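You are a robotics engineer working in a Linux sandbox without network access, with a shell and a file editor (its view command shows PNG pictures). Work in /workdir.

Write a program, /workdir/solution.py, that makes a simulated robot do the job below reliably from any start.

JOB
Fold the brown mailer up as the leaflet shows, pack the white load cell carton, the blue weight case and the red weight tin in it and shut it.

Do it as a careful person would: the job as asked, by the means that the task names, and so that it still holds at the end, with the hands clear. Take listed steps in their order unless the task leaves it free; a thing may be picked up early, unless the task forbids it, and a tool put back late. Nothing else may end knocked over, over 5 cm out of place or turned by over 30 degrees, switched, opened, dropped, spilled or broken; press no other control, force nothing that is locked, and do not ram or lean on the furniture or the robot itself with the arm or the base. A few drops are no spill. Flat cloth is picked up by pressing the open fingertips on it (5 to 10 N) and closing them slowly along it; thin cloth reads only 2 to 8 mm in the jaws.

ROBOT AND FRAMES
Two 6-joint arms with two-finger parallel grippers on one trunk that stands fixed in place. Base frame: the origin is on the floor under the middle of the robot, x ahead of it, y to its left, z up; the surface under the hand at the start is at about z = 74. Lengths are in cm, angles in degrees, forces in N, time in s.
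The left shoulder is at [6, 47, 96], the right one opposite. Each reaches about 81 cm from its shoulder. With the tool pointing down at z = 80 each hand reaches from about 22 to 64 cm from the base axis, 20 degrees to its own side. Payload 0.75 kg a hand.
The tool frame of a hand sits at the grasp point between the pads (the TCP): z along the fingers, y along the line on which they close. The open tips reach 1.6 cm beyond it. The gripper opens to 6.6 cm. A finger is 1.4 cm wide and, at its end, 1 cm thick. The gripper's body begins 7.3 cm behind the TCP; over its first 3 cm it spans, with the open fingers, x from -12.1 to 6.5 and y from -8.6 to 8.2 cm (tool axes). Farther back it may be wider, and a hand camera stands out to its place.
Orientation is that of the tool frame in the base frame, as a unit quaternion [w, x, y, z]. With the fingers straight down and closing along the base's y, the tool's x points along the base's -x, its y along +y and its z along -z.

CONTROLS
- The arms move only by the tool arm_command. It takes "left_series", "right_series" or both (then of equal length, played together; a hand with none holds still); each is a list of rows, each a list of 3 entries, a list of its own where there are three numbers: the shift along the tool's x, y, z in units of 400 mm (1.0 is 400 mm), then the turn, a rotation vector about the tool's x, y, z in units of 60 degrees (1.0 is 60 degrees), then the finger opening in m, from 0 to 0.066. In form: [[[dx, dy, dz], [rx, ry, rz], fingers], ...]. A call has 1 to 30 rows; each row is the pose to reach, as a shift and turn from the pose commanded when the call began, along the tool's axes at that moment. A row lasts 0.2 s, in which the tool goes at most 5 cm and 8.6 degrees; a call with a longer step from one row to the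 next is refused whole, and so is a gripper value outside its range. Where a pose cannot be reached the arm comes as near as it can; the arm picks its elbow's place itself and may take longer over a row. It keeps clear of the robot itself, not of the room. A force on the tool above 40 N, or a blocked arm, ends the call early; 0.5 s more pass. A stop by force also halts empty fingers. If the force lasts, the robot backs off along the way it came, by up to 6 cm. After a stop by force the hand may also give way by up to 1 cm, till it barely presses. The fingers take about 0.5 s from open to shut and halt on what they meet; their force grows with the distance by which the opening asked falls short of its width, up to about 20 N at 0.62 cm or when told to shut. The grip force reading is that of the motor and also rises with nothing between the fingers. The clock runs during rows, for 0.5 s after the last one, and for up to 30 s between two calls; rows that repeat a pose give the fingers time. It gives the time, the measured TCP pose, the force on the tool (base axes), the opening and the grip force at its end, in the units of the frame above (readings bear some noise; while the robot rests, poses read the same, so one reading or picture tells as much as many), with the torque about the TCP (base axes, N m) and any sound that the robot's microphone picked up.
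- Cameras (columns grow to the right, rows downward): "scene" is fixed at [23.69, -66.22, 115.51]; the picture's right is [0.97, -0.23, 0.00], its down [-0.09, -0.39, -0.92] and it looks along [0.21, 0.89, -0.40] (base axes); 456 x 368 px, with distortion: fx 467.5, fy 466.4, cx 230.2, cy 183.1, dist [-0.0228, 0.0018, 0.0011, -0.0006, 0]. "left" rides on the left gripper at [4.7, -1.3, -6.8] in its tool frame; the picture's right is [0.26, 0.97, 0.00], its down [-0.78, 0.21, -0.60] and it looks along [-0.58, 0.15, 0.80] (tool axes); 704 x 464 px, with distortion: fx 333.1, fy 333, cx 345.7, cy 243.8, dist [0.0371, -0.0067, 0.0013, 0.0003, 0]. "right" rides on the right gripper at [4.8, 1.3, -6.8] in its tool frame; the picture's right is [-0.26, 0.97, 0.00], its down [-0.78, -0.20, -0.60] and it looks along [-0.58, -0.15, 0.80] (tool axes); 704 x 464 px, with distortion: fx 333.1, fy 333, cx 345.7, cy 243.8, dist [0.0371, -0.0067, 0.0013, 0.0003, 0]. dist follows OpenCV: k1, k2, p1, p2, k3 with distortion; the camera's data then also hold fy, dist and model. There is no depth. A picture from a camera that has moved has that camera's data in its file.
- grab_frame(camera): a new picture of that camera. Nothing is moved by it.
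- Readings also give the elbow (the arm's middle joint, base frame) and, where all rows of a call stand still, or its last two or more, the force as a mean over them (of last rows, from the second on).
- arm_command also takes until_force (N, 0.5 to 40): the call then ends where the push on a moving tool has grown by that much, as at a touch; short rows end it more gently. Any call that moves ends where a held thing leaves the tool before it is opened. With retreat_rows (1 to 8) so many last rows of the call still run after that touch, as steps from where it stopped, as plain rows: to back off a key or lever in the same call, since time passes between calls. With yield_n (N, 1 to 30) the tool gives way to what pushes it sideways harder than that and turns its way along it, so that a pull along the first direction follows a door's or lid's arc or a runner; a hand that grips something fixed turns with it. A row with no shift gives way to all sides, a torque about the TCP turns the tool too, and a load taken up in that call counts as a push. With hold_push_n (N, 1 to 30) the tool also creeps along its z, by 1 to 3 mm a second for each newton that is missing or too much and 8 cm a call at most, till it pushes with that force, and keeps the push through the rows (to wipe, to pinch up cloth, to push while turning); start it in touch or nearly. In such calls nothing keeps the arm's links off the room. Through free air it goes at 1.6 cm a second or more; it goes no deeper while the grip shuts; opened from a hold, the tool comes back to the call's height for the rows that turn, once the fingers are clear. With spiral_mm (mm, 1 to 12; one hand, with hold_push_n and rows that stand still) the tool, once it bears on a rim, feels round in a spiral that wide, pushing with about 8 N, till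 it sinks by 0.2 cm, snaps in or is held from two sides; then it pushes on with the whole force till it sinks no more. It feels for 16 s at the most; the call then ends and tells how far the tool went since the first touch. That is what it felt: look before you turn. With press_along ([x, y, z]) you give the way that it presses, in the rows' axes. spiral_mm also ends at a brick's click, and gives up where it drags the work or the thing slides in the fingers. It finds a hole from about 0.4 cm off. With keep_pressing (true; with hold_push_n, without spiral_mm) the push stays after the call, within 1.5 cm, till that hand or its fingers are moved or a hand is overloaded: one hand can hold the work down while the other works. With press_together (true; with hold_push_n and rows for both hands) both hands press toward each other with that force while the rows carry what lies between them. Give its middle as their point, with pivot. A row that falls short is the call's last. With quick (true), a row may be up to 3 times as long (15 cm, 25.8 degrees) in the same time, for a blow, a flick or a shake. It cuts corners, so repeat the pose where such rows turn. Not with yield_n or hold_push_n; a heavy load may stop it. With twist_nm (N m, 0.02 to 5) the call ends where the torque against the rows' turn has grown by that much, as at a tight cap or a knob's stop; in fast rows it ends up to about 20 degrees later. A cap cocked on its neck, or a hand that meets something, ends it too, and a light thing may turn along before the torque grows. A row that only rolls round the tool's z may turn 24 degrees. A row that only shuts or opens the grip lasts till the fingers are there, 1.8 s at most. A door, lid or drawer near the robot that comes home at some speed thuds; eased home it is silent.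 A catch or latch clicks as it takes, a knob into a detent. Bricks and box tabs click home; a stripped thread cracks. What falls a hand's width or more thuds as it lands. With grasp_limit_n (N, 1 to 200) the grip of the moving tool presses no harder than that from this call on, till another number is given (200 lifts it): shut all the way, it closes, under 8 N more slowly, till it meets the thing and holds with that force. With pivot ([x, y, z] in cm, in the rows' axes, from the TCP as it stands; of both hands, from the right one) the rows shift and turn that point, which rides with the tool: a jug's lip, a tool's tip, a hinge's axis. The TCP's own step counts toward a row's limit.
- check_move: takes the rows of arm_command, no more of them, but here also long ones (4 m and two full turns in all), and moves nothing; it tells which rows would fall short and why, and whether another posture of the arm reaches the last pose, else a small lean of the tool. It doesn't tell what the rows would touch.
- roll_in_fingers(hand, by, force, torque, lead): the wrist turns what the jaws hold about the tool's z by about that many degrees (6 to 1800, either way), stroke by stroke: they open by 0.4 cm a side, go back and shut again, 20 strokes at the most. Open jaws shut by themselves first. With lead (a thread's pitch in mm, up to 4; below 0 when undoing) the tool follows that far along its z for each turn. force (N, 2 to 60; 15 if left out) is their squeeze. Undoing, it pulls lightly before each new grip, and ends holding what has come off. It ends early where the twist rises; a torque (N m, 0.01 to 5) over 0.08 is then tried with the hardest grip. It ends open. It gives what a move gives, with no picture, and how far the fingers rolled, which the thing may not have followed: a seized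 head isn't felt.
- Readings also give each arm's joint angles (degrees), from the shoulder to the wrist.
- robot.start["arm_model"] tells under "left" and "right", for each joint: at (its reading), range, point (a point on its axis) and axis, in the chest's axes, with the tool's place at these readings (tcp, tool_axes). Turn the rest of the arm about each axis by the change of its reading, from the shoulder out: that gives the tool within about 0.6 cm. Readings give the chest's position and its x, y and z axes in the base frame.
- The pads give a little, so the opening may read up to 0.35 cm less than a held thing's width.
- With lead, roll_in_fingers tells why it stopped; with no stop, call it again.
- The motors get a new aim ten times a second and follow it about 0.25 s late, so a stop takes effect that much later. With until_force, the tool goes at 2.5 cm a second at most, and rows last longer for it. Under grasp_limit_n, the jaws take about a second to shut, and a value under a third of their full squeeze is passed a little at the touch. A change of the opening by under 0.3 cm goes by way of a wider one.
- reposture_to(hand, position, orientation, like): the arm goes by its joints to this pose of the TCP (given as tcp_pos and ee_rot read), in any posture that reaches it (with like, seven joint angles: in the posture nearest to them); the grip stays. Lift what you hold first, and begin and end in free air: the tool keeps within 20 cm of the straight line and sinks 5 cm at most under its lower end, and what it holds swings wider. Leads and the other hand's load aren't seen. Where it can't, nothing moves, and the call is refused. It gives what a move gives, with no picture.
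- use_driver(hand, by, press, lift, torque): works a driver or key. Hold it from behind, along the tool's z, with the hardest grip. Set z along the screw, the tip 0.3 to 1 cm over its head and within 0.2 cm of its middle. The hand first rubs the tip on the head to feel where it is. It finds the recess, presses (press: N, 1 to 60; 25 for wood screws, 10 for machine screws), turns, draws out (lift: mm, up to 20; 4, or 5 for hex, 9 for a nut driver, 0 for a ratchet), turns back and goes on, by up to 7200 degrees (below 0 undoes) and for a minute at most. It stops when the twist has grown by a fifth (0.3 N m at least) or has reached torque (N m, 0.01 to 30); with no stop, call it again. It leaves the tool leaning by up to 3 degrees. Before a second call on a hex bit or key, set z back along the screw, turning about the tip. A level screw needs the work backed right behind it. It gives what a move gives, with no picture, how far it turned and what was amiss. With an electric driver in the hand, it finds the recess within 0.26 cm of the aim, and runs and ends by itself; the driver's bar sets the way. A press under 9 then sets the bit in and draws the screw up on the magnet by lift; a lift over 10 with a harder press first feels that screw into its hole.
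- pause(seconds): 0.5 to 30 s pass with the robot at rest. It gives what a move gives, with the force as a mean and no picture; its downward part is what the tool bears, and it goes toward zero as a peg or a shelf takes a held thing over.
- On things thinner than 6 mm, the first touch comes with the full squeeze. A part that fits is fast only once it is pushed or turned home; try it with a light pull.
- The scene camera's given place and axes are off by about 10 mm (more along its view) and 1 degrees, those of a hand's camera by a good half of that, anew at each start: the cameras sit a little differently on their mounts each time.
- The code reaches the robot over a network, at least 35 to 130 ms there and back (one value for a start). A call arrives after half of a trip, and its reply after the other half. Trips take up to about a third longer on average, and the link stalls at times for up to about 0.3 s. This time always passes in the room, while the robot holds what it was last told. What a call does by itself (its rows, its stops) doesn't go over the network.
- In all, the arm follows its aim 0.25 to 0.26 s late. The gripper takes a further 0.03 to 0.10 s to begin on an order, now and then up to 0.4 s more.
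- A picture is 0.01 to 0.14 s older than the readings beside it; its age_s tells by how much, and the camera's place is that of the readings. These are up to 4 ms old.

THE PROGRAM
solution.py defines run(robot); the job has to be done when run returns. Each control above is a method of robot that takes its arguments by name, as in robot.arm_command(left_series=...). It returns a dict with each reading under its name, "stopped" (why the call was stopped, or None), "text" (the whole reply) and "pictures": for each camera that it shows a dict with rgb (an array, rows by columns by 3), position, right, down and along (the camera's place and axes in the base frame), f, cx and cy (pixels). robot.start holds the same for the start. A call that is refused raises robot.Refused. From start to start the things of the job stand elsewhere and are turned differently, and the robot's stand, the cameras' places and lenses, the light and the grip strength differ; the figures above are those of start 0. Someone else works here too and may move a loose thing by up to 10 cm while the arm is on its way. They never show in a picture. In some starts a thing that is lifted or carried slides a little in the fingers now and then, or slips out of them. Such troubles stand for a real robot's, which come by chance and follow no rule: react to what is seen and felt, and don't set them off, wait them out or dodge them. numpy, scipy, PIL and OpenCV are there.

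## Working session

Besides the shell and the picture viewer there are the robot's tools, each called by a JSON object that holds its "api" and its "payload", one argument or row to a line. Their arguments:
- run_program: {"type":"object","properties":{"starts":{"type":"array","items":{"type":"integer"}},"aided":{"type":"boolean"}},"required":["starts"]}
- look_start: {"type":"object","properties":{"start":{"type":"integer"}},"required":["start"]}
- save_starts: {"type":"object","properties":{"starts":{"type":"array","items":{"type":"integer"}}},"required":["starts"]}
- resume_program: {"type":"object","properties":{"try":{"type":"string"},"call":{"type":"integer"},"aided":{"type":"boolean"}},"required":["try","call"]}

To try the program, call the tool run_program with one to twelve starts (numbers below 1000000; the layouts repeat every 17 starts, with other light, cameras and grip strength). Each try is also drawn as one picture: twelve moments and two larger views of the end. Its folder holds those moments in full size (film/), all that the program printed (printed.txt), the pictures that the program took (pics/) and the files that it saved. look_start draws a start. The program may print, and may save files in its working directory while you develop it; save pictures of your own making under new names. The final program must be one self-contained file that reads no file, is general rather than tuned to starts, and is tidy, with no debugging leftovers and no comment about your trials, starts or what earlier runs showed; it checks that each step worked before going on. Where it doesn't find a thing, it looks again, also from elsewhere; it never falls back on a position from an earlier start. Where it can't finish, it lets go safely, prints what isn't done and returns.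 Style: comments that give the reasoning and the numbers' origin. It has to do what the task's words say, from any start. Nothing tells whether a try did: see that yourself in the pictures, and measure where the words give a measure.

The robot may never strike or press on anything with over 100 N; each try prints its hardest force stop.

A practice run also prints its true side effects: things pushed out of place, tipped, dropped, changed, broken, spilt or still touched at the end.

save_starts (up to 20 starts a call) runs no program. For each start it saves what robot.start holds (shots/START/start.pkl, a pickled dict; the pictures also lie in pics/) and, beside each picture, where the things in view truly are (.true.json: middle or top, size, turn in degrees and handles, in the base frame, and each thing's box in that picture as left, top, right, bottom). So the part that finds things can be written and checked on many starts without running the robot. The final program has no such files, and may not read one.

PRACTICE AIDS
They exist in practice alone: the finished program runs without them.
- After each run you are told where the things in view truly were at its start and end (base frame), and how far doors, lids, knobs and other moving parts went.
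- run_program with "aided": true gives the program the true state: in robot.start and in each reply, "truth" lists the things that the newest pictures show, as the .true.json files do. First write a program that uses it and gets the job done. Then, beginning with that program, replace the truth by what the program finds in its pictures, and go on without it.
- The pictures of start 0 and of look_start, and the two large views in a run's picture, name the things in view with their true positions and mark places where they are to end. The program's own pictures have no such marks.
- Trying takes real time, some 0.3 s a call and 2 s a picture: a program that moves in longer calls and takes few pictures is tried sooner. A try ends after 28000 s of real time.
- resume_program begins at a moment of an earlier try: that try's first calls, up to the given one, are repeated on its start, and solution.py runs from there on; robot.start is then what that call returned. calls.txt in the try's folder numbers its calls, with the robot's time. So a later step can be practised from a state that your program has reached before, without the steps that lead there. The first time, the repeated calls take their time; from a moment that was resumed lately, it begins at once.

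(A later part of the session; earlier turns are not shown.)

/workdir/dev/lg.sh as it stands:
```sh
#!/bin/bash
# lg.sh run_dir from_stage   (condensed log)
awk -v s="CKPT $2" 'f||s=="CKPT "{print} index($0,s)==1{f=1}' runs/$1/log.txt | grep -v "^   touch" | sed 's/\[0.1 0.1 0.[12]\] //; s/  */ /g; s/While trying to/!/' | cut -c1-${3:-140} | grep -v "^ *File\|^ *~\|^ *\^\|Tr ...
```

{"api": "run_program", "payload": {
  "starts": [16,15,12,0,4,20,52,39,41,43,45,53],
  "aided": true
}}

```text
start 16: the program ran to its end; ended at 1588 s after 627 calls; force stops 0; side effects: none; picture: runs/067_start16/film.png
truly, at the start (base frame, cm): brown mailer middle [37.3, 21.1, 74.1], turned -69.0 degrees; white load cell carton middle [58.6, -10.7, 74.8], turned 112.0 degrees; brown mailer inside top [37.6, 21.2, 74.3], turned -69.0 degrees; blue weight case middle [34.4, -8.9, 74.8], turned -28.0 degrees; red weight tin middle [42.5, -17.6, 74.8], turned -76.0 degrees; brown mailer back wall middle [45.3, 24.1, 74.1], turned to -0.0 degrees (shut 90.0, open 0.0); brown mailer left back ear middle [41.3, 34.3, 74.1], turned to 0.0 degrees (shut 90.0, open 0.0); brown mailer lid middle [53.1, 27.0, 74.1], turned to -0.0 degrees (shut 90.0, open 0.0); brown mailer left lid wing middle [49.8, 36.3, 74.1], turned to 0.0 degrees (shut 90.0, open 0.0); brown mailer left outer wall middle [33.1, 32.1, 74.1], turned to -0.0 degrees (shut 90.0, open 0.0); brown mailer left wall top middle [32.0, 35.1, 74.1], turned to 0.0 degrees (shut 90.0, open 0.0); brown mailer right back ear middle [49.0, 13.8, 74.1], turned to 0.0 degrees (shut 90.0, open 0.0); brown mailer left inner wall middle [30.9, 38.1, 74.1], turned to 0.0 degrees (shut 90.0, open 0.0); brown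 mailer right lid wing middle [56.7, 17.9, 74.1], turned to 0.0 degrees (shut 90.0, open 0.0); brown mailer front wall middle [29.3, 18.1, 74.1], turned to 0.0 degrees (shut 90.0, open 0.0); brown mailer tuck flap middle [60.6, 29.8, 74.1], turned to -0.0 degrees (shut 90.0, open 0.0)
truly, at the end (base frame, cm): brown mailer middle [35.4, 2.0, 74.1], turned -84.0 degrees; blue spacer middle [36.5, -37.5, 74.6], turned -95.0 degrees; bar load cell middle [29.0, -33.5, 76.5], turned -90.0 degrees; balance base middle [36.5, -57.0, 76.8], turned -90.0 degrees; thumb nut middle [44.0, -37.0, 74.7], turned 0.0 degrees; blue spacer middle [36.5, -29.0, 74.6], turned -86.0 degrees; pan pad middle [51.5, -41.5, 74.9], turned -90.0 degrees; pan pad middle [52.1, -46.5, 74.9], turned -90.0 degrees; pan pad middle [51.5, -51.5, 74.9], turned -90.0 degrees; thumb nut middle [44.0, -29.0, 74.7], turned 0.0 degrees; bubble level middle [51.5, -35.5, 74.8], turned -90.0 degrees; pan pad middle [52.1, -56.5, 74.9], turned -90.0 degrees; overload stop middle [51.5, -29.0, 74.6], turned -90.0 degrees; display module middle [52.0, -64.8, 75.1], turned -90.0 degrees; brown mailer left wall top middle [34.5, 10.5, 80.0], turned to 85.9 degrees (shut 90.0, open 0.0); brown mailer left outer wall middle [34.5, 10.8, 77.1], turned to 89.5 degrees (shut 90.0, open 0.0)
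truly, parts that move: brown mailer back wall turns from 90 (shut) to 0 (open) degrees: -0 at the start, -0.1 to 160.4 on the way, 87.9 at the end; brown mailer left back ear turns from 90 (shut) to 0 (open) degrees: 0 at the start, -76.7 to 133.3 on the way, 89.5 at the end; brown mailer lid turns from 90 (shut) to 0 (open) degrees: -0 at the start, -88 to 94.6 on the way, 94.5 at the end; brown mailer left lid wing turns from 90 (shut) to 0 (open) degrees: 0 at the start, -23.6 to 119.3 on the way, 88.9 at the end; brown mailer left outer wall turns from 90 (shut) to 0 (open) degrees: -0 at the start, -0 to 90.5 on the way, 89.5 at the end; brown mailer left wall top turns from 90 (shut) to 0 (open) degrees: 0 at the start, 0 to 98 on the way, 85.9 at the end; brown mailer right back ear turns from 90 (shut) to 0 (open) degrees: 0 at the start, -76.7 to 141.1 on the way, 89.5 at the end; brown mailer left inner wall turns from 90 (shut) to 0 (open) degrees: 0 at the start, 0 to 105.8 on the way, 93.4 at the end
89
CKPT close 627 t 1588 pics 94 cpu 232
ALL DONE
real 1855

start 15: the program ran to its end; ended at 792 s after 337 calls; force stops 0; side effects: none; picture: runs/067_start15/film.png
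truly, at the start (base frame, cm): brown mailer middle [33.2, 19.7, 74.1], turned -59.0 degrees; white load cell carton middle [45.0, -20.4, 74.8], turned -95.0 degrees; brown mailer inside top [33.6, 19.9, 74.3], turned -59.0 degrees; blue weight case middle [35.8, -12.8, 74.8], turned -155.0 degrees; red weight tin middle [28.2, -15.9, 74.8], turned 178.0 degrees; brown mailer right front ear middle [31.8, 5.9, 74.1], turned to -0.0 degrees (shut 90.0, open 0.0); blue spacer middle [36.5, -29.0, 74.6], turned -86.0 degrees; brown mailer right inner wall middle [42.7, 4.2, 74.1], turned to 0.0 degrees (shut 90.0, open 0.0); brown mailer right wall top middle [41.0, 6.9, 74.1], turned to 0.0 degrees (shut 90.0, open 0.0); thumb nut middle [44.0, -29.0, 74.7], turned 0.0 degrees; brown mailer right outer wall middle [39.3, 9.6, 74.1], turned to -0.0 degrees (shut 90.0, open 0.0); brown mailer front wall middle [26.0, 15.2, 74.1], turned to 0.0 degrees (shut 90.0, open 0.0); bar load cell middle [29.0, -33.5, 76.5], turned -90.0 degrees; brown mailer back wall middle [40.6, 24.1, 74.1], turned to -0.0 degrees (shut 90.0, open 0.0); overload stop middle [51.5, -29.0, 74.6], turned -90.0 degrees; brown mailer right back ear middle [46.1, 14.7, 74.1], turned to 0.0 degrees (shut 90.0, open 0.0)
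truly, at the end (base frame, cm): brown mailer middle [43.1, 5.3, 74.1], turned -82.0 degrees; white load cell carton middle [46.0, -21.3, 74.8], turned -150.0 degrees; brown mailer inside top [43.5, 5.4, 74.3], turned -82.0 degrees; blue weight case middle [56.4, -21.3, 74.8], turned -179.0 degrees; red weight tin middle [28.2, -15.9, 74.8], turned 178.0 degrees; blue spacer middle [36.5, -37.5, 74.6], turned -95.0 degrees; bar load cell middle [29.0, -33.5, 76.5], turned -90.0 degrees; balance base middle [36.5, -57.0, 76.8], turned -90.0 degrees; thumb nut middle [44.0, -37.0, 74.7], turned 0.0 degrees; blue spacer middle [36.5, -29.0, 74.6], turned -86.0 degrees; pan pad middle [51.5, -41.5, 74.9], turned -90.0 degrees; pan pad middle [52.1, -46.5, 74.9], turned -90.0 degrees; pan pad middle [51.5, -51.5, 74.9], turned -90.0 degrees; thumb nut middle [44.0, -29.0, 74.7], turned 0.0 degrees; bubble level middle [51.5, -35.5, 74.8], turned -90.0 degrees; pan pad middle [52.1, -56.5, 74.9], turned -90.0 degrees
truly, parts that move: brown mailer right front ear turns from 90 (shut) to 0 (open) degrees: -0 at the start, -26.9 to 0.6 on the way, -12.3 at the end; brown mailer right inner wall turns from 90 (shut) to 0 (open) degrees: 0 at the start, 0 to 0 on the way, -0 at the end; brown mailer right wall top turns from 90 (shut) to 0 (open) degrees: 0 at the start, 0 to 0.4 on the way, 0.3 at the end; brown mailer right outer wall turns from 90 (shut) to 0 (open) degrees: -0 at the start, -0.1 to 2.3 on the way, -0 at the end; brown mailer front wall turns from 90 (shut) to 0 (open) degrees: 0 at the start, 0 to 147.6 on the way, 88.4 at the end; brown mailer back wall turns from 90 (shut) to 0 (open) degrees: -0 at the start, -0.1 to 160.3 on the way, 84.7 at the end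; brown mailer right back ear turns from 90 (shut) to 0 (open) degrees: 0 at the start, -76.4 to 0.2 on the way, -43.9 at the end; brown mailer left lid wing turns from 90 (shut) to 0 (open) degrees: 0 at the start, -5.9 to 95 on the way, 9.6 at the end
/-44
GIVEUP could not fold in the right front ear
real 1013

start 12: the program ran to its end; ended at 1646 s after 610 calls; force stops 0; side effects: none; picture: runs/067_start12/film.png
truly, at the start (base frame, cm): brown mailer middle [35.0, 32.6, 74.1], turned -122.0 degrees; white load cell carton middle [47.3, -9.5, 74.8], turned 36.0 degrees; brown mailer inside top [35.4, 32.4, 74.3], turned -122.0 degrees; blue weight case middle [28.9, -9.1, 74.8], turned 147.0 degrees; red weight tin middle [37.0, 0.9, 74.8], turned -141.0 degrees; brown mailer back wall middle [42.3, 28.0, 74.1], turned to -0.0 degrees (shut 90.0, open 0.0); brown mailer right outer wall middle [28.8, 22.7, 74.1], turned to -0.0 degrees (shut 90.0, open 0.0); brown mailer front wall middle [27.8, 37.2, 74.1], turned to 0.0 degrees (shut 90.0, open 0.0); brown mailer right back ear middle [36.3, 18.8, 74.1], turned to 0.0 degrees (shut 90.0, open 0.0); brown mailer left outer wall middle [41.3, 42.5, 74.1], turned to -0.0 degrees (shut 90.0, open 0.0); brown mailer right wall top middle [27.1, 19.9, 74.1], turned to 0.0 degrees (shut 90.0, open 0.0); brown mailer left back ear middle [48.0, 37.4, 74.1], turned to 0.0 degrees (shut 90.0, open 0.0); brown mailer right front ear middle [22.1, 27.8, 74.1], turned to -0.0 degrees (shut 90.0, open 0.0); brown mailer right inner wall middle [25.4, 17.2, 74.1], turned to 0.0 degrees (shut 90.0, open 0.0); brown mailer lid middle [49.4, 23.6, 74.1], turned to -0.0 degrees (shut 90.0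, open 0.0); blue spacer middle [36.5, -19.0, 74.6], turned -86.0 degrees
truly, at the end (base frame, cm): brown mailer middle [35.0, 2.4, 74.1], turned -86.0 degrees; balance base middle [36.5, -47.0, 76.8], turned -90.0 degrees; blue spacer middle [36.5, -27.5, 74.6], turned -95.0 degrees; pan pad middle [51.5, -41.5, 74.9], turned -90.0 degrees; pan pad middle [52.1, -46.5, 74.9], turned -90.0 degrees; pan pad middle [52.1, -36.5, 74.9], turned -90.0 degrees; display module middle [52.0, -54.8, 75.1], turned -90.0 degrees; thumb nut middle [44.0, -27.0, 74.7], turned 0.0 degrees; bar load cell middle [29.0, -23.5, 76.5], turned -90.0 degrees; pan pad middle [51.5, -31.5, 74.9], turned -90.0 degrees; pan carrier middle [32.5, -69.5, 74.8], turned -85.0 degrees; blue spacer middle [36.5, -19.0, 74.6], turned -86.0 degrees; bubble level middle [51.5, -25.5, 74.8], turned -90.0 degrees; thumb nut middle [44.0, -19.0, 74.7], turned 0.0 degrees; round pan middle [49.0, -70.5, 75.3], turned 0.0 degrees; balance leaflet middle [70.4, -47.0, 87.3], turned -90.0 degrees
truly, parts that move: brown mailer back wall turns from 90 (shut) to 0 (open) degrees: -0 at the start, -0.1 to 160.7 on the way, 86.1 at the end; brown mailer right outer wall turns from 90 (shut) to 0 (open) degrees: -0 at the start, -0 to 92.1 on the way, 89.5 at the end; brown mailer front wall turns from 90 (shut) to 0 (open) degrees: 0 at the start, 0 to 146.3 on the way, 84.5 at the end; brown mailer right back ear turns from 90 (shut) to 0 (open) degrees: 0 at the start, -77.5 to 137.1 on the way, 89.5 at the end; brown mailer left outer wall turns from 90 (shut) to 0 (open) degrees: -0 at the start, -0 to 91.1 on the way, 89.5 at the end; brown mailer right wall top turns from 90 (shut) to 0 (open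) degrees: 0 at the start, 0 to 91.1 on the way, 82.1 at the end; brown mailer left back ear turns from 90 (shut) to 0 (open) degrees: 0 at the start, -77.5 to 150.2 on the way, 89.5 at the end; brown mailer right front ear turns from 90 (shut) to 0 (open) degrees: -0 at the start, -22.9 to 150.5 on the way, 89.4 at the end
96
CKPT close 610 t 1646 pics 86 cpu 233
ALL DONE
real 1883

start 0: the program ran to its end; ended at 1676 s after 636 calls; force stops 0; side effects: none; picture: runs/067_start0/film.png
truly, at the start (base frame, cm): brown mailer middle [38.3, 18.0, 74.1], turned -99.0 degrees; white load cell carton middle [43.3, -12.3, 74.8], turned -72.0 degrees; brown mailer inside top [38.7, 17.9, 74.3], turned -99.0 degrees; blue weight case middle [31.4, -10.7, 74.8], turned 151.0 degrees; red weight tin middle [54.9, -19.4, 74.8], turned 167.0 degrees; brown mailer front wall middle [29.8, 19.3, 74.1], turned to 0.0 degrees (shut 90.0, open 0.0); brown mailer right inner wall middle [35.5, 0.0, 74.1], turned to 0.0 degrees (shut 90.0, open 0.0); brown mailer right front ear middle [28.3, 8.4, 74.1], turned to -0.0 degrees (shut 90.0, open 0.0); brown mailer right outer wall middle [36.5, 6.4, 74.1], turned to -0.0 degrees (shut 90.0, open 0.0); brown mailer right wall top middle [36.0, 3.2, 74.1], turned to 0.0 degrees (shut 90.0, open 0.0); brown mailer left front ear middle [31.6, 30.1, 74.1], turned to -0.0 degrees (shut 90.0, open 0.0); brown mailer back wall middle [46.7, 16.7, 74.1], turned to -0.0 degrees (shut 90.0, open 0.0); brown mailer right back ear middle [44.9, 5.9, 74.1], turned to 0.0 degrees (shut 90.0, open 0.0); brown mailer left outer wall middle [40.0, 29.6, 74.1], turned to -0.0 degrees (shut 90.0, open 0.0); blue spacer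 middle [36.5, -29.0, 74.6], turned -86.0 degrees; thumb nut middle [44.0, -29.0, 74.7], turned 0.0 degrees
truly, at the end (base frame, cm): brown mailer middle [35.2, 2.3, 74.1], turned -81.0 degrees; blue spacer middle [36.5, -37.5, 74.6], turned -95.0 degrees; bar load cell middle [29.0, -33.5, 76.5], turned -90.0 degrees; balance base middle [36.5, -57.0, 76.8], turned -90.0 degrees; thumb nut middle [44.0, -37.0, 74.7], turned 0.0 degrees; blue spacer middle [36.5, -29.0, 74.6], turned -86.0 degrees; pan pad middle [51.5, -41.5, 74.9], turned -90.0 degrees; pan pad middle [52.1, -46.5, 74.9], turned -90.0 degrees; pan pad middle [51.5, -51.5, 74.9], turned -90.0 degrees; thumb nut middle [44.0, -29.0, 74.7], turned 0.0 degrees; bubble level middle [51.5, -35.5, 74.8], turned -90.0 degrees; pan pad middle [52.1, -56.5, 74.9], turned -90.0 degrees; overload stop middle [51.5, -29.0, 74.6], turned -90.0 degrees; display module middle [52.0, -64.8, 75.1], turned -90.0 degrees; brown mailer left wall top middle [33.8, 10.7, 80.0], turned to 85.7 degrees (shut 90.0, open 0.0); brown mailer left outer wall middle [33.7, 11.0, 77.1], turned to 89.5 degrees (shut 90.0, open 0.0)
truly, parts that move: brown mailer front wall turns from 90 (shut) to 0 (open) degrees: 0 at the start, 0 to 148 on the way, 84.7 at the end; brown mailer right inner wall turns from 90 (shut) to 0 (open) degrees: 0 at the start, 0 to 109.1 on the way, 96.3 at the end; brown mailer right front ear turns from 90 (shut) to 0 (open) degrees: -0 at the start, -27.8 to 154.8 on the way, 89.4 at the end; brown mailer right outer wall turns from 90 (shut) to 0 (open) degrees: -0 at the start, -0.1 to 90.6 on the way, 89.5 at the end; brown mailer right wall top turns from 90 (shut) to 0 (open) degrees: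 0 at the start, 0 to 97.7 on the way, 82.9 at the end; brown mailer left front ear turns from 90 (shut) to 0 (open) degrees: -0 at the start, -13.1 to 90.2 on the way, 89.4 at the end; brown mailer back wall turns from 90 (shut) to 0 (open) degrees: -0 at the start, -0.1 to 161.3 on the way, 87 at the end; brown mailer right back ear turns from 90 (shut) to 0 (open) degrees: 0 at the start, -78.9 to 139.9 on the way, 89.5 at the end
89
CKPT close 636 t 1676 pics 97 cpu 284
ALL DONE
real 2025

start 4: the program ran to its end; ended at 1384 s after 541 calls; force stops 0; side effects: none; picture: runs/067_start4/film.png
truly, at the start (base frame, cm): brown mailer middle [34.8, 8.3, 74.1], turned -77.0 degrees; white load cell carton middle [52.6, -9.3, 74.8], turned 161.0 degrees; brown mailer inside top [35.2, 8.4, 74.3], turned -77.0 degrees; blue weight case middle [61.7, -8.8, 74.8], turned 97.0 degrees; red weight tin middle [54.4, -17.0, 74.8], turned -71.0 degrees; brown mailer left back ear middle [40.5, 20.9, 74.1], turned to 0.0 degrees (shut 90.0, open 0.0); brown mailer left outer wall middle [32.1, 19.8, 74.1], turned to -0.0 degrees (shut 90.0, open 0.0); brown mailer left wall top middle [31.4, 22.9, 74.1], turned to 0.0 degrees (shut 90.0, open 0.0); brown mailer back wall middle [43.1, 10.3, 74.1], turned to -0.0 degrees (shut 90.0, open 0.0); brown mailer left inner wall middle [30.6, 26.0, 74.1], turned to 0.0 degrees (shut 90.0, open 0.0); brown mailer left lid wing middle [49.1, 21.8, 74.1], turned to 0.0 degrees (shut 90.0, open 0.0); blue spacer middle [36.5, -29.0, 74.6], turned -86.0 degrees; brown mailer left front ear middle [24.1, 17.1, 74.1], turned to -0.0 degrees (shut 90.0, open 0.0); thumb nut middle [44.0, -29.0, 74.7],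 turned 0.0 degrees; brown mailer lid middle [51.3, 12.2, 74.1], turned to -0.0 degrees (shut 90.0, open 0.0); brown mailer right inner wall middle [38.9, -9.4, 74.1], turned to 0.0 degrees (shut 90.0, open 0.0)
truly, at the end (base frame, cm): brown mailer middle [38.0, 1.9, 74.1], turned -73.0 degrees; white load cell carton middle [37.1, 5.5, 75.1], turned -161.0 degrees; brown mailer inside top [38.4, 2.1, 74.3], turned -73.0 degrees; blue weight case middle [40.7, 0.2, 75.1], turned 107.0 degrees; red weight tin middle [35.9, -1.8, 75.1], turned -27.0 degrees; blue spacer middle [36.5, -37.5, 74.6], turned -95.0 degrees; bar load cell middle [29.0, -33.5, 76.5], turned -90.0 degrees; balance base middle [36.5, -57.0, 76.8], turned -90.0 degrees; thumb nut middle [44.0, -37.0, 74.7], turned 0.0 degrees; blue spacer middle [36.5, -29.0, 74.6], turned -86.0 degrees; pan pad middle [51.5, -41.5, 74.9], turned -90.0 degrees; pan pad middle [52.1, -46.5, 74.9], turned -90.0 degrees; pan pad middle [51.5, -51.5, 74.9], turned -90.0 degrees; thumb nut middle [44.0, -29.0, 74.7], turned 0.0 degrees; bubble level middle [51.5, -35.5, 74.8], turned -90.0 degrees; pan pad middle [52.1, -56.5, 74.9], turned -90.0 degrees
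truly, parts that move: brown mailer left back ear turns from 90 (shut) to 0 (open) degrees: 0 at the start, -78.9 to 156.3 on the way, 89.5 at the end; brown mailer left outer wall turns from 90 (shut) to 0 (open) degrees: -0 at the start, -1.5 to 90.6 on the way, 89.5 at the end; brown mailer left wall top turns from 90 (shut) to 0 (open) degrees: 0 at the start, 0 to 98 on the way, 84.3 at the end; brown mailer back wall turns from 90 (shut) to 0 (open) degrees: -0 at the start, -0.1 to 161.4 on the way, 87.2 at the end; brown mailer left inner wall turns from 90 (shut) to 0 (open) degrees: 0 at the start, -0.1 to 108.6 on the way, 95 at the end; brown mailer left lid wing turns from 90 (shut) to 0 (open) degrees: 0 at the start, -4.9 to 118.6 on the way, 56.4 at the end; brown mailer left front ear turns from 90 (shut) to 0 (open) degrees: -0 at the start, -23.9 to 148.5 on the way, 89.5 at the end; brown mailer lid turns from 90 (shut) to 0 (open) degrees: -0 at the start, -88.5 to 25 on the way, 6.1 at the end
 Rwing 71(3)/71
GIVEUP could not stand the lid up
real 1574

start 20: the program ran to its end; ended at 1835 s after 674 calls; force stops 1, the hardest at 40 N; side effects: none; picture: runs/067_start20/film.png
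truly, at the start (base frame, cm): brown mailer middle [48.9, 13.7, 74.1], turned 34.0 degrees; white load cell carton middle [55.8, -3.9, 74.8], turned -131.0 degrees; brown mailer inside top [48.6, 14.0, 74.3], turned 34.0 degrees; blue weight case middle [42.9, -12.8, 74.8], turned -116.0 degrees; red weight tin middle [50.7, -19.6, 74.8], turned 115.0 degrees; brown mailer left back ear middle [35.1, 14.6, 74.1], turned to 0.0 degrees (shut 90.0, open 0.0); brown mailer left wall top middle [36.4, 5.4, 74.1], turned to 0.0 degrees (shut 90.0, open 0.0); brown mailer left outer wall middle [39.1, 7.2, 74.1], turned to -0.0 degrees (shut 90.0, open 0.0); brown mailer left inner wall middle [33.7, 3.6, 74.1], turned to 0.0 degrees (shut 90.0, open 0.0); brown mailer left lid wing middle [31.2, 22.4, 74.1], turned to 0.0 degrees (shut 90.0, open 0.0); brown mailer back wall middle [44.1, 20.8, 74.1], turned to -0.0 degrees (shut 90.0, open 0.0); brown mailer lid middle [39.5, 27.8, 74.1], turned to -0.0 degrees (shut 90.0, open 0.0); brown mailer left front ear middle [44.4, 0.6, 74.1], turned to -0.0 degrees (shut 90.0, open 0.0); brown mailer front wall middle [53.6, 6.6, 74.1], turned to 0.0 degrees (shut 90.0, open 0.0); brown mailer tuck flap middle [35.0, 34.5, 74.1], turned to -0.0 degrees (shut 90.0, open 0.0); brown mailer right back ear middle [53.3, 26.8, 74.1], turned to 0.0 degrees (shut 90.0, open 0.0)
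truly, at the end (base frame, cm): brown mailer middle [35.0, 2.2, 74.1], turned -83.0 degrees; bar load cell middle [34.0, -33.5, 76.5], turned -90.0 degrees; blue spacer middle [41.5, -37.5, 74.6], turned -95.0 degrees; balance base middle [41.5, -57.0, 76.8], turned -90.0 degrees; thumb nut middle [49.0, -37.0, 74.7], turned 0.0 degrees; blue spacer middle [41.5, -29.0, 74.6], turned -86.0 degrees; thumb nut middle [49.0, -29.0, 74.7], turned 0.0 degrees; pan pad middle [56.5, -41.5, 74.9], turned -90.0 degrees; pan pad middle [57.1, -46.5, 74.9], turned -90.0 degrees; pan pad middle [56.5, -51.5, 74.9], turned -90.0 degrees; bubble level middle [56.5, -35.5, 74.8], turned -90.0 degrees; pan pad middle [57.1, -56.5, 74.9], turned -90.0 degrees; overload stop middle [56.5, -29.0, 74.6], turned -90.0 degrees; brown mailer left wall top middle [33.9, 10.7, 80.0], turned to 83.2 degrees (shut 90.0, open 0.0); brown mailer left outer wall middle [33.9, 11.0, 77.1], turned to 89.5 degrees (shut 90.0, open 0.0); brown mailer left inner wall middle [34.0, 10.3, 77.2], turned to 96.0 degrees (shut 90.0, open 0.0)
truly, parts that move: brown mailer left back ear turns from 90 (shut) to 0 (open) degrees: 0 at the start, -77.5 to 147.1 on the way, 89.5 at the end; brown mailer left wall top turns from 90 (shut) to 0 (open) degrees: 0 at the start, -0.1 to 97.6 on the way, 83.2 at the end; brown mailer left outer wall turns from 90 (shut) to 0 (open) degrees: -0 at the start, -0 to 90.5 on the way, 89.5 at the end; brown mailer left inner wall turns from 90 (shut) to 0 (open) degrees: 0 at the start, -0.1 to 110 on the way, 96 at the end; brown mailer left lid wing turns from 90 (shut) to 0 (open) degrees: 0 at the start, -6 to 123.4 on the way, 88.9 at the end; brown mailer back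 wall turns from 90 (shut) to 0 (open) degrees: -0 at the start, -0.1 to 160.6 on the way, 87.6 at the end; brown mailer lid turns from 90 (shut) to 0 (open) degrees: -0 at the start, -88.1 to 94.8 on the way, 94.8 at the end; brown mailer left front ear turns from 90 (shut) to 0 (open) degrees: -0 at the start, -22 to 147.7 on the way, 89.5 at the end
89
CKPT close 674 t 1835 pics 95 cpu 341
ALL DONE
real 2190

start 52: the program ran to its end; ended at 1732 s after 631 calls; force stops 0; side effects: none; picture: runs/067_start52/film.png
truly, at the start (base frame, cm): brown mailer middle [32.2, 25.6, 74.1], turned -75.0 degrees; white load cell carton middle [30.0, -4.3, 74.8], turned -142.0 degrees; brown mailer inside top [32.6, 25.7, 74.3], turned -75.0 degrees; blue weight case middle [40.8, -5.8, 74.8], turned 138.0 degrees; red weight tin middle [45.9, 5.7, 74.8], turned 113.0 degrees; brown mailer back wall middle [40.4, 27.8, 74.1], turned to -0.0 degrees (shut 90.0, open 0.0); brown mailer front wall middle [23.9, 23.4, 74.1], turned to 0.0 degrees (shut 90.0, open 0.0); brown mailer right outer wall middle [35.2, 14.2, 74.1], turned to -0.0 degrees (shut 90.0, open 0.0); brown mailer right inner wall middle [36.8, 8.0, 74.1], turned to 0.0 degrees (shut 90.0, open 0.0); brown mailer left outer wall middle [29.1, 36.9, 74.1], turned to -0.0 degrees (shut 90.0, open 0.0); brown mailer right back ear middle [43.1, 17.1, 74.1], turned to 0.0 degrees (shut 90.0, open 0.0); brown mailer right front ear middle [26.9, 12.8, 74.1], turned to -0.0 degrees (shut 90.0, open 0.0); brown mailer right wall top middle [36.0, 11.1, 74.1], turned to 0.0 degrees (shut 90.0, open 0.0); brown mailer left back ear middle [37.5, 38.4, 74.1], turned to 0.0 degrees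 (shut 90.0, open 0.0); brown mailer left wall top middle [28.3, 40.1, 74.1], turned to 0.0 degrees (shut 90.0, open 0.0); brown mailer lid middle [48.5, 29.9, 74.1], turned to -0.0 degrees (shut 90.0, open 0.0)
truly, at the end (base frame, cm): brown mailer middle [34.8, 2.8, 74.1], turned -87.0 degrees; balance base middle [36.5, -47.0, 76.8], turned -90.0 degrees; blue spacer middle [36.5, -27.5, 74.6], turned -95.0 degrees; pan pad middle [51.5, -41.5, 74.9], turned -90.0 degrees; pan pad middle [52.1, -46.5, 74.9], turned -90.0 degrees; pan pad middle [52.1, -36.5, 74.9], turned -90.0 degrees; thumb nut middle [44.0, -27.0, 74.7], turned 0.0 degrees; display module middle [52.0, -54.8, 75.1], turned -90.0 degrees; bar load cell middle [29.0, -23.5, 76.5], turned -90.0 degrees; pan pad middle [51.5, -31.5, 74.9], turned -90.0 degrees; pan carrier middle [32.5, -69.5, 74.8], turned -85.0 degrees; blue spacer middle [36.5, -19.0, 74.6], turned -86.0 degrees; thumb nut middle [44.0, -19.0, 74.7], turned 0.0 degrees; brown mailer left wall top middle [34.4, 11.3, 80.0], turned to 86.9 degrees (shut 90.0, open 0.0); round pan middle [49.0, -70.5, 75.3], turned 0.0 degrees; balance leaflet middle [70.4, -47.0, 87.3], turned -90.0 degrees
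truly, parts that move: brown mailer back wall turns from 90 (shut) to 0 (open) degrees: -0 at the start, -0.1 to 161.3 on the way, 89.4 at the end; brown mailer front wall turns from 90 (shut) to 0 (open) degrees: 0 at the start, 0 to 147.4 on the way, 86.1 at the end; brown mailer right outer wall turns from 90 (shut) to 0 (open) degrees: -0 at the start, -0 to 90.5 on the way, 89.5 at the end; brown mailer right inner wall turns from 90 (shut) to 0 (open) degrees: 0 at the start, 0 to 110.6 on the way, 94.7 at the end; brown mailer left outer wall turns from 90 (shut) to 0 (open) degrees: -0 at the start, -0 to 90.5 on the way, 89.5 at the end; brown mailer right back ear turns from 90 (shut) to 0 (open) degrees: 0 at the start, -78.9 to 141.2 on the way, 89.5 at the end; brown mailer right front ear turns from 90 (shut) to 0 (open) degrees: -0 at the start, -26.2 to 151.5 on the way, 89.5 at the end; brown mailer right wall top turns from 90 (shut) to 0 (open) degrees: 0 at the start, 0 to 98.5 on the way, 84.6 at the end
89
CKPT close 631 t 1732 pics 87 cpu 279
ALL DONE
real 2040

start 39: the program ran to its end; ended at 1756 s after 640 calls; force stops 0; side effects: none; picture: runs/067_start39/film.png
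truly, at the start (base frame, cm): brown mailer middle [38.0, 24.2, 74.1], turned -110.0 degrees; white load cell carton middle [47.0, -15.4, 74.8], turned 141.0 degrees; brown mailer inside top [38.3, 24.1, 74.3], turned -110.0 degrees; blue weight case middle [48.2, -4.0, 74.8], turned 142.0 degrees; red weight tin middle [59.6, -2.2, 74.8], turned -97.0 degrees; brown mailer right inner wall middle [31.7, 7.2, 74.1], turned to 0.0 degrees (shut 90.0, open 0.0); brown mailer right outer wall middle [33.9, 13.2, 74.1], turned to -0.0 degrees (shut 90.0, open 0.0); brown mailer right front ear middle [26.3, 16.8, 74.1], turned to -0.0 degrees (shut 90.0, open 0.0); brown mailer right wall top middle [32.8, 10.2, 74.1], turned to 0.0 degrees (shut 90.0, open 0.0); brown mailer front wall middle [30.0, 27.2, 74.1], turned to 0.0 degrees (shut 90.0, open 0.0); blue spacer middle [41.5, -24.0, 74.6], turned -86.0 degrees; brown mailer right back ear middle [42.1, 11.0, 74.1], turned to 0.0 degrees (shut 90.0, open 0.0); brown mailer back wall middle [46.0, 21.3, 74.1], turned to -0.0 degrees (shut 90.0, open 0.0); bar load cell middle [34.0, -28.5, 76.5], turned -90.0 degrees; thumb nut middle [49.0, -24.0, 74.7], turned 0.0 degrees; brown mailer right lid wing middle [50.6, 9.2, 74.1], turned to 0.0 degrees (shut 90.0, open 0.0)
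truly, at the end (base frame, cm): brown mailer middle [34.6, 2.1, 74.1], turned -84.0 degrees; balance base middle [41.5, -52.0, 76.8], turned -90.0 degrees; blue spacer middle [41.5, -32.5, 74.6], turned -95.0 degrees; bar load cell middle [34.0, -28.5, 76.5], turned -90.0 degrees; thumb nut middle [49.0, -32.0, 74.7], turned 0.0 degrees; pan pad middle [56.5, -46.5, 74.9], turned -90.0 degrees; blue spacer middle [41.5, -24.0, 74.6], turned -86.0 degrees; pan pad middle [57.1, -41.5, 74.9], turned -90.0 degrees; pan pad middle [57.1, -51.5, 74.9], turned -90.0 degrees; pan pad middle [56.5, -36.5, 74.9], turned -90.0 degrees; thumb nut middle [49.0, -24.0, 74.7], turned 0.0 degrees; display module middle [57.0, -59.8, 75.1], turned -90.0 degrees; bubble level middle [56.5, -30.5, 74.8], turned -90.0 degrees; pan carrier middle [37.5, -74.5, 74.8], turned -85.0 degrees; brown mailer left wall top middle [33.7, 10.5, 80.0], turned to 83.4 degrees (shut 90.0, open 0.0); overload stop middle [56.5, -24.0, 74.6], turned -90.0 degrees
truly, parts that move: brown mailer right inner wall turns from 90 (shut) to 0 (open) degrees: 0 at the start, -0.1 to 110.3 on the way, 94.7 at the end; brown mailer right outer wall turns from 90 (shut) to 0 (open) degrees: -0 at the start, -0 to 92 on the way, 89.5 at the end; brown mailer right front ear turns from 90 (shut) to 0 (open) degrees: -0 at the start, -20 to 152.7 on the way, 89.5 at the end; brown mailer right wall top turns from 90 (shut) to 0 (open) degrees: 0 at the start, 0 to 96.6 on the way, 84.6 at the end; brown mailer front wall turns from 90 (shut) to 0 (open) degrees: 0 at the start, 0 to 145.2 on the way, 85.6 at the end; brown mailer right back ear turns from 90 (shut) to 0 (open) degrees: 0 at the start, -78.9 to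 137.1 on the way, 89.5 at the end; brown mailer back wall turns from 90 (shut) to 0 (open) degrees: -0 at the start, -0.1 to 161.5 on the way, 86.5 at the end; brown mailer right lid wing turns from 90 (shut) to 0 (open) degrees: 0 at the start, -2.8 to 127.1 on the way, 88.9 at the end
89
CKPT close 640 t 1756 pics 85 cpu 235
ALL DONE
real 1993

start 41: the program ran to its end; ended at 1898 s after 725 calls; force stops 2, the hardest at 40 N; side effects: none; picture: runs/067_start41/film.png
truly, at the start (base frame, cm): brown mailer middle [35.1, 13.4, 74.1], turned -73.0 degrees; white load cell carton middle [52.7, -11.6, 74.8], turned -56.0 degrees; brown mailer inside top [35.5, 13.5, 74.3], turned -73.0 degrees; blue weight case middle [42.5, -13.5, 74.8], turned -100.0 degrees; red weight tin middle [32.3, -15.6, 74.8], turned 47.0 degrees; brown mailer back wall middle [43.3, 16.0, 74.1], turned to -0.0 degrees (shut 90.0, open 0.0); brown mailer left back ear middle [39.8, 26.4, 74.1], turned to 0.0 degrees (shut 90.0, open 0.0); brown mailer right back ear middle [46.4, 5.5, 74.1], turned to 0.0 degrees (shut 90.0, open 0.0); brown mailer left outer wall middle [31.6, 24.6, 74.1], turned to -0.0 degrees (shut 90.0, open 0.0); brown mailer lid middle [51.3, 18.5, 74.1], turned to -0.0 degrees (shut 90.0, open 0.0); brown mailer right inner wall middle [40.5, -3.9, 74.1], turned to 0.0 degrees (shut 90.0, open 0.0); brown mailer right outer wall middle [38.6, 2.2, 74.1], turned to -0.0 degrees (shut 90.0, open 0.0); brown mailer front wall middle [27.0, 10.9, 74.1], turned to 0.0 degrees (shut 90.0, open 0.0); blue spacer middle [36.5, -29.0, 74.6], turned -86.0 degrees; brown mailer right wall top middle [39.6, -0.9, 74.1], turned to 0.0 degrees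 (shut 90.0, open 0.0); thumb nut middle [44.0, -29.0, 74.7], turned 0.0 degrees
truly, at the end (base frame, cm): brown mailer middle [35.5, 2.7, 74.1], turned -83.0 degrees; blue spacer middle [36.5, -37.5, 74.6], turned -95.0 degrees; balance base middle [36.5, -57.0, 76.8], turned -90.0 degrees; bar load cell middle [29.0, -33.5, 76.5], turned -90.0 degrees; thumb nut middle [44.0, -37.0, 74.7], turned 0.0 degrees; blue spacer middle [36.5, -29.0, 74.6], turned -86.0 degrees; pan pad middle [51.5, -41.5, 74.9], turned -90.0 degrees; pan pad middle [52.1, -46.5, 74.9], turned -90.0 degrees; pan pad middle [51.5, -51.5, 74.9], turned -90.0 degrees; thumb nut middle [44.0, -29.0, 74.7], turned 0.0 degrees; bubble level middle [51.5, -35.5, 74.8], turned -90.0 degrees; pan pad middle [52.1, -56.5, 74.9], turned -90.0 degrees; overload stop middle [51.5, -29.0, 74.6], turned -90.0 degrees; display module middle [52.0, -64.8, 75.1], turned -90.0 degrees; brown mailer left wall top middle [34.4, 11.2, 80.0], turned to 83.1 degrees (shut 90.0, open 0.0); brown mailer left outer wall middle [34.4, 11.5, 77.1], turned to 89.5 degrees (shut 90.0, open 0.0)
truly, parts that move: brown mailer back wall turns from 90 (shut) to 0 (open) degrees: -0 at the start, -0.1 to 161 on the way, 85.9 at the end; brown mailer left back ear turns from 90 (shut) to 0 (open) degrees: 0 at the start, -78.5 to 146.1 on the way, 89.5 at the end; brown mailer right back ear turns from 90 (shut) to 0 (open) degrees: 0 at the start, -78.5 to 151.8 on the way, 89.5 at the end; brown mailer left outer wall turns from 90 (shut) to 0 (open) degrees: -0 at the start, -0 to 91.2 on the way, 89.5 at the end; brown mailer lid turns from 90 (shut) to 0 (open) degrees: -0 at the start, -87.3 to 96.5 on the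 way, 96.5 at the end; brown mailer right inner wall turns from 90 (shut) to 0 (open) degrees: 0 at the start, -0.1 to 110.4 on the way, 97.8 at the end; brown mailer right outer wall turns from 90 (shut) to 0 (open) degrees: -0 at the start, -0 to 91.9 on the way, 89.5 at the end; brown mailer front wall turns from 90 (shut) to 0 (open) degrees: 0 at the start, 0 to 147.5 on the way, 84.1 at the end
6
CKPT close 725 t 1898 pics 108 cpu 331
ALL DONE
real 2181

start 43: the program ran to its end; ended at 1671 s after 635 calls; force stops 0; side effects: none; picture: runs/067_start43/film.png
truly, at the start (base frame, cm): brown mailer middle [38.0, 18.9, 74.1], turned -76.0 degrees; white load cell carton middle [56.6, -9.0, 74.8], turned -165.0 degrees; brown mailer inside top [38.4, 19.0, 74.3], turned -76.0 degrees; blue weight case middle [31.1, -8.8, 74.8], turned 108.0 degrees; red weight tin middle [48.3, -20.7, 74.8], turned -133.0 degrees; brown mailer right inner wall middle [42.3, 1.2, 74.1], turned to 0.0 degrees (shut 90.0, open 0.0); brown mailer right wall top middle [41.6, 4.3, 74.1], turned to 0.0 degrees (shut 90.0, open 0.0); thumb nut middle [44.0, -29.0, 74.7], turned 0.0 degrees; blue spacer middle [36.5, -29.0, 74.6], turned -86.0 degrees; brown mailer right outer wall middle [40.8, 7.4, 74.1], turned to -0.0 degrees (shut 90.0, open 0.0); brown mailer right front ear middle [32.4, 6.2, 74.1], turned to -0.0 degrees (shut 90.0, open 0.0); overload stop middle [51.5, -29.0, 74.6], turned -90.0 degrees; brown mailer right back ear middle [48.8, 10.2, 74.1], turned to 0.0 degrees (shut 90.0, open 0.0); brown mailer front wall middle [29.8, 16.9, 74.1], turned to 0.0 degrees (shut 90.0, open 0.0); bar load cell middle [29.0, -33.5, 76.5],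 turned -90.0 degrees; thumb nut middle [44.0, -37.0, 74.7], turned 0.0 degrees
truly, at the end (base frame, cm): brown mailer middle [35.3, 2.2, 74.1], turned -82.0 degrees; blue spacer middle [36.5, -37.5, 74.6], turned -95.0 degrees; bar load cell middle [29.0, -33.6, 76.5], turned -90.0 degrees; balance base middle [36.5, -57.0, 76.8], turned -90.0 degrees; thumb nut middle [44.0, -37.0, 74.7], turned 0.0 degrees; blue spacer middle [36.5, -29.0, 74.6], turned -86.0 degrees; pan pad middle [51.5, -41.5, 74.9], turned -90.0 degrees; pan pad middle [52.1, -46.5, 74.9], turned -90.0 degrees; pan pad middle [51.5, -51.5, 74.9], turned -90.0 degrees; thumb nut middle [44.0, -29.0, 74.7], turned 0.0 degrees; bubble level middle [51.5, -35.5, 74.8], turned -90.0 degrees; pan pad middle [52.1, -56.5, 74.9], turned -90.0 degrees; overload stop middle [51.5, -29.0, 74.6], turned -90.0 degrees; display module middle [52.0, -64.8, 75.1], turned -90.0 degrees; brown mailer left wall top middle [34.1, 10.6, 80.0], turned to 85.7 degrees (shut 90.0, open 0.0); brown mailer left outer wall middle [34.1, 10.9, 77.1], turned to 89.5 degrees (shut 90.0, open 0.0)
truly, parts that move: brown mailer right inner wall turns from 90 (shut) to 0 (open) degrees: 0 at the start, 0 to 109.9 on the way, 94.9 at the end; brown mailer right wall top turns from 90 (shut) to 0 (open) degrees: 0 at the start, 0 to 96.6 on the way, 84.3 at the end; brown mailer right outer wall turns from 90 (shut) to 0 (open) degrees: -0 at the start, -0 to 90.7 on the way, 89.5 at the end; brown mailer right front ear turns from 90 (shut) to 0 (open) degrees: -0 at the start, -21.2 to 152.3 on the way, 89.5 at the end; brown mailer right back ear turns from 90 (shut) to 0 (open) degrees: 0 at the start, -77.5 to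 150.4 on the way, 89.5 at the end; brown mailer front wall turns from 90 (shut) to 0 (open) degrees: 0 at the start, 0 to 145.7 on the way, 85.6 at the end; brown mailer left front ear turns from 90 (shut) to 0 (open) degrees: -0 at the start, -21.2 to 148.9 on the way, 89.5 at the end; brown mailer back wall turns from 90 (shut) to 0 (open) degrees: -0 at the start, -0.1 to 160.7 on the way, 87.9 at the end
94
CKPT close 635 t 1671 pics 94 cpu 265
ALL DONE
real 1994

start 45: the program ran to its end; ended at 1493 s after 593 calls; force stops 0; side effects: kit nut0 tipped; kit nut0 was pushed out of place; picture: runs/067_start45/film.png
truly, at the start (base frame, cm): brown mailer middle [33.1, 29.1, 74.1], turned -66.0 degrees; white load cell carton middle [32.6, 1.2, 74.8], turned 22.0 degrees; brown mailer inside top [33.5, 29.3, 74.3], turned -66.0 degrees; blue weight case middle [56.2, 10.6, 74.8], turned -21.0 degrees; red weight tin middle [43.2, -10.6, 74.8], turned 70.0 degrees; brown mailer lid middle [48.7, 35.9, 74.1], turned to -0.0 degrees (shut 90.0, open 0.0); brown mailer left lid wing middle [44.8, 45.0, 74.1], turned to 0.0 degrees (shut 90.0, open 0.0); brown mailer back wall middle [41.0, 32.6, 74.1], turned to -0.0 degrees (shut 90.0, open 0.0); brown mailer left back ear middle [36.4, 42.6, 74.1], turned to 0.0 degrees (shut 90.0, open 0.0); brown mailer tuck flap middle [56.0, 39.2, 74.1], turned to -0.0 degrees (shut 90.0, open 0.0); brown mailer right lid wing middle [52.7, 27.0, 74.1], turned to 0.0 degrees (shut 90.0, open 0.0); brown mailer left outer wall middle [28.4, 39.9, 74.1], turned to -0.0 degrees (shut 90.0, open 0.0); brown mailer right back ear middle [45.3, 22.5, 74.1], turned to 0.0 degrees (shut 90.0, open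 0.0); brown mailer left wall top middle [27.1, 42.8, 74.1], turned to 0.0 degrees (shut 90.0, open 0.0); brown mailer right front ear middle [29.9, 15.7, 74.1], turned to -0.0 degrees (shut 90.0, open 0.0); brown mailer left inner wall middle [25.8, 45.7, 74.1], turned to 0.0 degrees (shut 90.0, open 0.0)
truly, at the end (base frame, cm): brown mailer middle [37.4, 2.3, 74.1], turned -79.0 degrees; white load cell carton middle [36.9, 6.0, 75.1], turned 12.0 degrees; brown mailer inside top [37.8, 2.4, 74.3], turned -79.0 degrees; blue weight case middle [40.0, 0.4, 75.1], turned -79.0 degrees; red weight tin middle [35.7, -1.0, 75.1], turned 83.0 degrees; balance base middle [36.5, -47.0, 76.8], turned -90.0 degrees; blue spacer middle [36.5, -27.5, 74.6], turned -95.0 degrees; pan pad middle [51.5, -41.5, 74.9], turned -90.0 degrees; pan pad middle [52.1, -46.5, 74.9], turned -90.0 degrees; pan pad middle [51.7, -35.8, 74.9], turned -81.0 degrees; display module middle [52.0, -54.8, 75.1], turned -90.0 degrees; thumb nut middle [44.0, -27.0, 74.7], turned 0.0 degrees; bar load cell middle [29.0, -23.5, 76.5], turned -90.0 degrees; pan pad middle [51.5, -31.5, 74.9], turned -90.0 degrees; pan carrier middle [32.5, -69.5, 74.8], turned -85.0 degrees; brown mailer left lid wing middle [39.4, 11.5, 85.4], turned to 63.2 degrees (shut 90.0, open 0.0)
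truly, parts that move: brown mailer lid turns from 90 (shut) to 0 (open) degrees: -0 at the start, -88.1 to 25.8 on the way, 6.1 at the end; brown mailer left lid wing turns from 90 (shut) to 0 (open) degrees: 0 at the start, -31.9 to 118.9 on the way, 63.2 at the end; brown mailer back wall turns from 90 (shut) to 0 (open) degrees: -0 at the start, -0.1 to 160 on the way, 87.1 at the end; brown mailer left back ear turns from 90 (shut) to 0 (open) degrees: 0 at the start, -75.2 to 146.8 on the way, 89.5 at the end; brown mailer tuck flap turns from 90 (shut) to 0 (open) degrees: -0 at the start, -1 to 116.3 on the way, 68.9 at the end; brown mailer right lid wing turns from 90 (shut) to 0 (open) degrees: 0 at the start, -3.3 to 119.7 on the way, 70.9 at the end; brown mailer left outer wall turns from 90 (shut) to 0 (open) degrees: -0 at the start, -0.1 to 90.5 on the way, 89.5 at the end; brown mailer right back ear turns from 90 (shut) to 0 (open) degrees: 0 at the start, -75.4 to 143.7 on the way, 89.5 at the end
 Rwing 72(3)/71
GIVEUP could not stand the lid up
real 1706

start 53: the program ran to its end; ended at 1719 s after 643 calls; force stops 0; side effects: none; picture: runs/067_start53/film.png
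truly, at the start (base frame, cm): brown mailer middle [35.5, 30.7, 74.1], turned -105.0 degrees; white load cell carton middle [57.3, 8.0, 74.8], turned -110.0 degrees; brown mailer inside top [35.9, 30.6, 74.3], turned -105.0 degrees; blue weight case middle [28.6, -8.8, 74.8], turned 27.0 degrees; red weight tin middle [43.5, -1.4, 74.8], turned -45.0 degrees; brown mailer right inner wall middle [30.7, 13.1, 74.1], turned to 0.0 degrees (shut 90.0, open 0.0); brown mailer right wall top middle [31.6, 16.2, 74.1], turned to 0.0 degrees (shut 90.0, open 0.0); brown mailer right outer wall middle [32.4, 19.3, 74.1], turned to -0.0 degrees (shut 90.0, open 0.0); brown mailer right back ear middle [40.7, 17.8, 74.1], turned to 0.0 degrees (shut 90.0, open 0.0); blue spacer middle [36.5, -19.0, 74.6], turned -86.0 degrees; brown mailer right front ear middle [24.5, 22.3, 74.1], turned to -0.0 degrees (shut 90.0, open 0.0); brown mailer front wall middle [27.3, 32.9, 74.1], turned to 0.0 degrees (shut 90.0, open 0.0); brown mailer back wall middle [43.8, 28.4, 74.1], turned to -0.0 degrees (shut 90.0, open 0.0); brown mailer left outer wall middle [38.7, 42.0, 74.1], turned to -0.0 degrees (shut 90.0, open 0.0); bar load cell middle [29.0, -23.5, 76.5], turned -90.0 degrees; thumb nut middle [44.0, -19.0, 74.7], turned 0.0 degrees
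truly, at the end (base frame, cm): brown mailer middle [35.4, 2.3, 74.1], turned -85.0 degrees; balance base middle [36.5, -47.0, 76.8], turned -90.0 degrees; blue spacer middle [36.5, -27.5, 74.6], turned -95.0 degrees; pan pad middle [51.5, -41.5, 74.9], turned -90.0 degrees; pan pad middle [52.1, -46.5, 74.9], turned -90.0 degrees; pan pad middle [52.1, -36.5, 74.9], turned -90.0 degrees; display module middle [52.0, -54.8, 75.1], turned -90.0 degrees; thumb nut middle [44.0, -27.0, 74.7], turned 0.0 degrees; bar load cell middle [29.0, -23.5, 76.5], turned -90.0 degrees; pan pad middle [51.5, -31.5, 74.9], turned -90.0 degrees; pan carrier middle [32.5, -69.5, 74.8], turned -85.0 degrees; blue spacer middle [36.5, -19.0, 74.6], turned -86.0 degrees; bubble level middle [51.5, -25.5, 74.8], turned -90.0 degrees; thumb nut middle [44.0, -19.0, 74.7], turned 0.0 degrees; round pan middle [49.0, -70.5, 75.3], turned 0.0 degrees; brown mailer left wall top middle [34.6, 10.8, 80.0], turned to 85.6 degrees (shut 90.0, open 0.0)
truly, parts that move: brown mailer right inner wall turns from 90 (shut) to 0 (open) degrees: 0 at the start, 0 to 110.4 on the way, 93.6 at the end; brown mailer right wall top turns from 90 (shut) to 0 (open) degrees: 0 at the start, 0 to 97.9 on the way, 85.7 at the end; brown mailer right outer wall turns from 90 (shut) to 0 (open) degrees: -0 at the start, -0 to 90.4 on the way, 89.5 at the end; brown mailer right back ear turns from 90 (shut) to 0 (open) degrees: 0 at the start, -78.4 to 139.6 on the way, 89.5 at the end; brown mailer right front ear turns from 90 (shut) to 0 (open) degrees: -0 at the start, -23.3 to 151 on the way, 89.5 at the end; brown mailer front wall turns from 90 (shut) to 0 (open) degrees: 0 at the start, 0 to 146.4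 on the way, 85.9 at the end; brown mailer back wall turns from 90 (shut) to 0 (open) degrees: -0 at the start, -0.1 to 160.9 on the way, 88.3 at the end; brown mailer left outer wall turns from 90 (shut) to 0 (open) degrees: -0 at the start, -0 to 90.5 on the way, 89.5 at the end
89
CKPT close 643 t 1719 pics 96 cpu 268
ALL DONE
real 2009
```

```bash
cd /workdir; for s in 16 15 12 0 4 20 52 39 41 43 45 53; do echo "== $s"; grep -n "While\|GIVEUP\|FORCE\|slipped\|Error" runs/067_start$s/log.txt | sed 's/While trying to/!/' | cut -c1-150; done
```

```text
== 16
== 15
63:! fold in the right front ear: the right hand cannot reach that far.
67:! fold in the right front ear: the right hand cannot reach that far.
71:! fold in the right front ear: the right hand cannot reach that far.
75:! fold in the right front ear: the right hand cannot reach that far.
77:GIVEUP could not fold in the right front ear
== 12
== 0
174:! pack the red weight tin: the fingers missed the red weight tin.
== 4
166:GIVEUP could not stand the lid up
== 20
108:   !! 430 ['heard: click, click', 'row 4 (right hand): FORCE at 40 N ']
110:! lock the right wall: stopped in row 4 (right hand): the force on the tool passed its limit at 40 N (the readings are from after the stop); the c
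== 52
6:! move the blue weight case aside: the fingers missed the blue weight case.
== 39
== 41
110:   !! 420 ['row 3 (left hand): FORCE at 40 N (']
112:! lock the left wall: stopped in row 3 (left hand): the force on the tool passed its limit at 40 N (the readings are from after the stop); the com
118:   !! 441 ['row 4 (left hand): FORCE at 40 N (']
120:! lock the left wall: stopped in row 4 (left hand): the force on the tool passed its limit at 40 N (the readings are from after the stop); the com
== 43
4:! move the white load cell carton aside: the fingers missed the white load cell carton.
== 45
170:GIVEUP could not stand the lid up
== 53
```

```bash
cd /workdir; dev/lg.sh 067_start15 front_wall 170 | head -40; dev/lg.sh 067_start4 pack_all 170 | head -30
```

```text
 508 #237 look l [0.89] [42. 5.6 1.8] [ 0. -0.1 -0.2] 
 563 #255 look l [0.86] [41.8 5.4 2.3] [-0.1 -0.3 -0.7] Lbear 87/89
 615 #271 look l [0.8] [41.9 5.3 2.4] [-0.1 -0.4 -0.6] Lfear 89/89
 640 #280 look r [0.73] [41.7 5.3 2.4] [-0.2 -0.2 -0.6] 
 698 #298 look r [0.77] [42.4 5.7 6.5] [-0.3 -0.1 -0.5] Rbear 82/-44
! fold in the right front ear: the right hand cannot reach that far.
 711 #302 look r [0.73] [42.6 5.5 6.8] [-0.1 -0.2 -0.2] 
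 722 #309 look r [0.67] [42.6 5.5 6.9] [-0.1 -0.2 -1.1] Rbear 82/-44
! fold in the right front ear: the right hand cannot reach that far.
 731 #313 look r [0.75] [42.7 5.5 7. ] [-0.1 -0.1 -1. ] Rbear 82/-44
 743 #320 look r [0.66, 0.67] [42.7 5.2 7. ] [-0.1 -0.4 -1. ] 
! fold in the right front ear: the right hand cannot reach that far.
 760 #324 look r [0.72] [42.9 5.1 7.2] [-0.1 -0.3 -0.8] 
 771 #331 look r [0.71] [42.9 5. 7.3] [-0.1 -0.4 -0.7] 
! fold in the right front ear: the right hand cannot reach that far.
 779 #335 look r [0.73] [42.9 5. 7.4] [-0.2 -0.3 -0.6] Rbear 82/-44
GIVEUP could not fold in the right front ear
real 1013
 1068 #454 look r [0.89] [33.5 -1.1 0.2] [-0. 0.2 1.2] lid -51(1)/-50 tuck -0(0)/0
 1119 #466 look r [0.89] [33.5 -1.3 -0. ] [0.1 0.2 1. ] lid -45(1)/-44 tuck 70(1)/69 Rwing -0(0)/-1
 1170 #478 look r [0.79] [33.5 -1.3 -1.3] [-0. 0.2 0.7] lid -45(2)/-44 Lwing 16(3) Rwing 72(2)/71
 1224 #491 look l [0.82] [33.5 -1.4 0.1] [-0.1 0.2 0.1] lid -43(1)/-43 Lwing 71(3)/70
CKPT lid_flaps 491 t 1224 pics 66 cpu 161
 1274 #503 look l [0.93] [37.5 1.8 18.1] [-0.1 0.4 1.1] lid 6(1)/6 Lwing 59(4)/56 Rwing 70(4)/71
 1306 #515 look rr [0.96, 0.93] [37.7 2. 17.7] [-0. 0.4 0.7] lid 6(1)/6 Lwing 58(4)/56 Rwing 72(1)/71
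 1342 #528 look rr [0.95, 0.92] [37.7 2.2 18.2] [-0.2 0.4 1.2] lid 7(1)/6 Lwing 58(3)/56 Rwing 71(2)/71
 1370 #539 look r [0.98] [37.8 2.3 18.1] [-0.2 0.4 1.1] lid 7(1)/6 Lwing 59(4)/56 Rwing 71(3)/71
GIVEUP could not stand the lid up
real 1574
```

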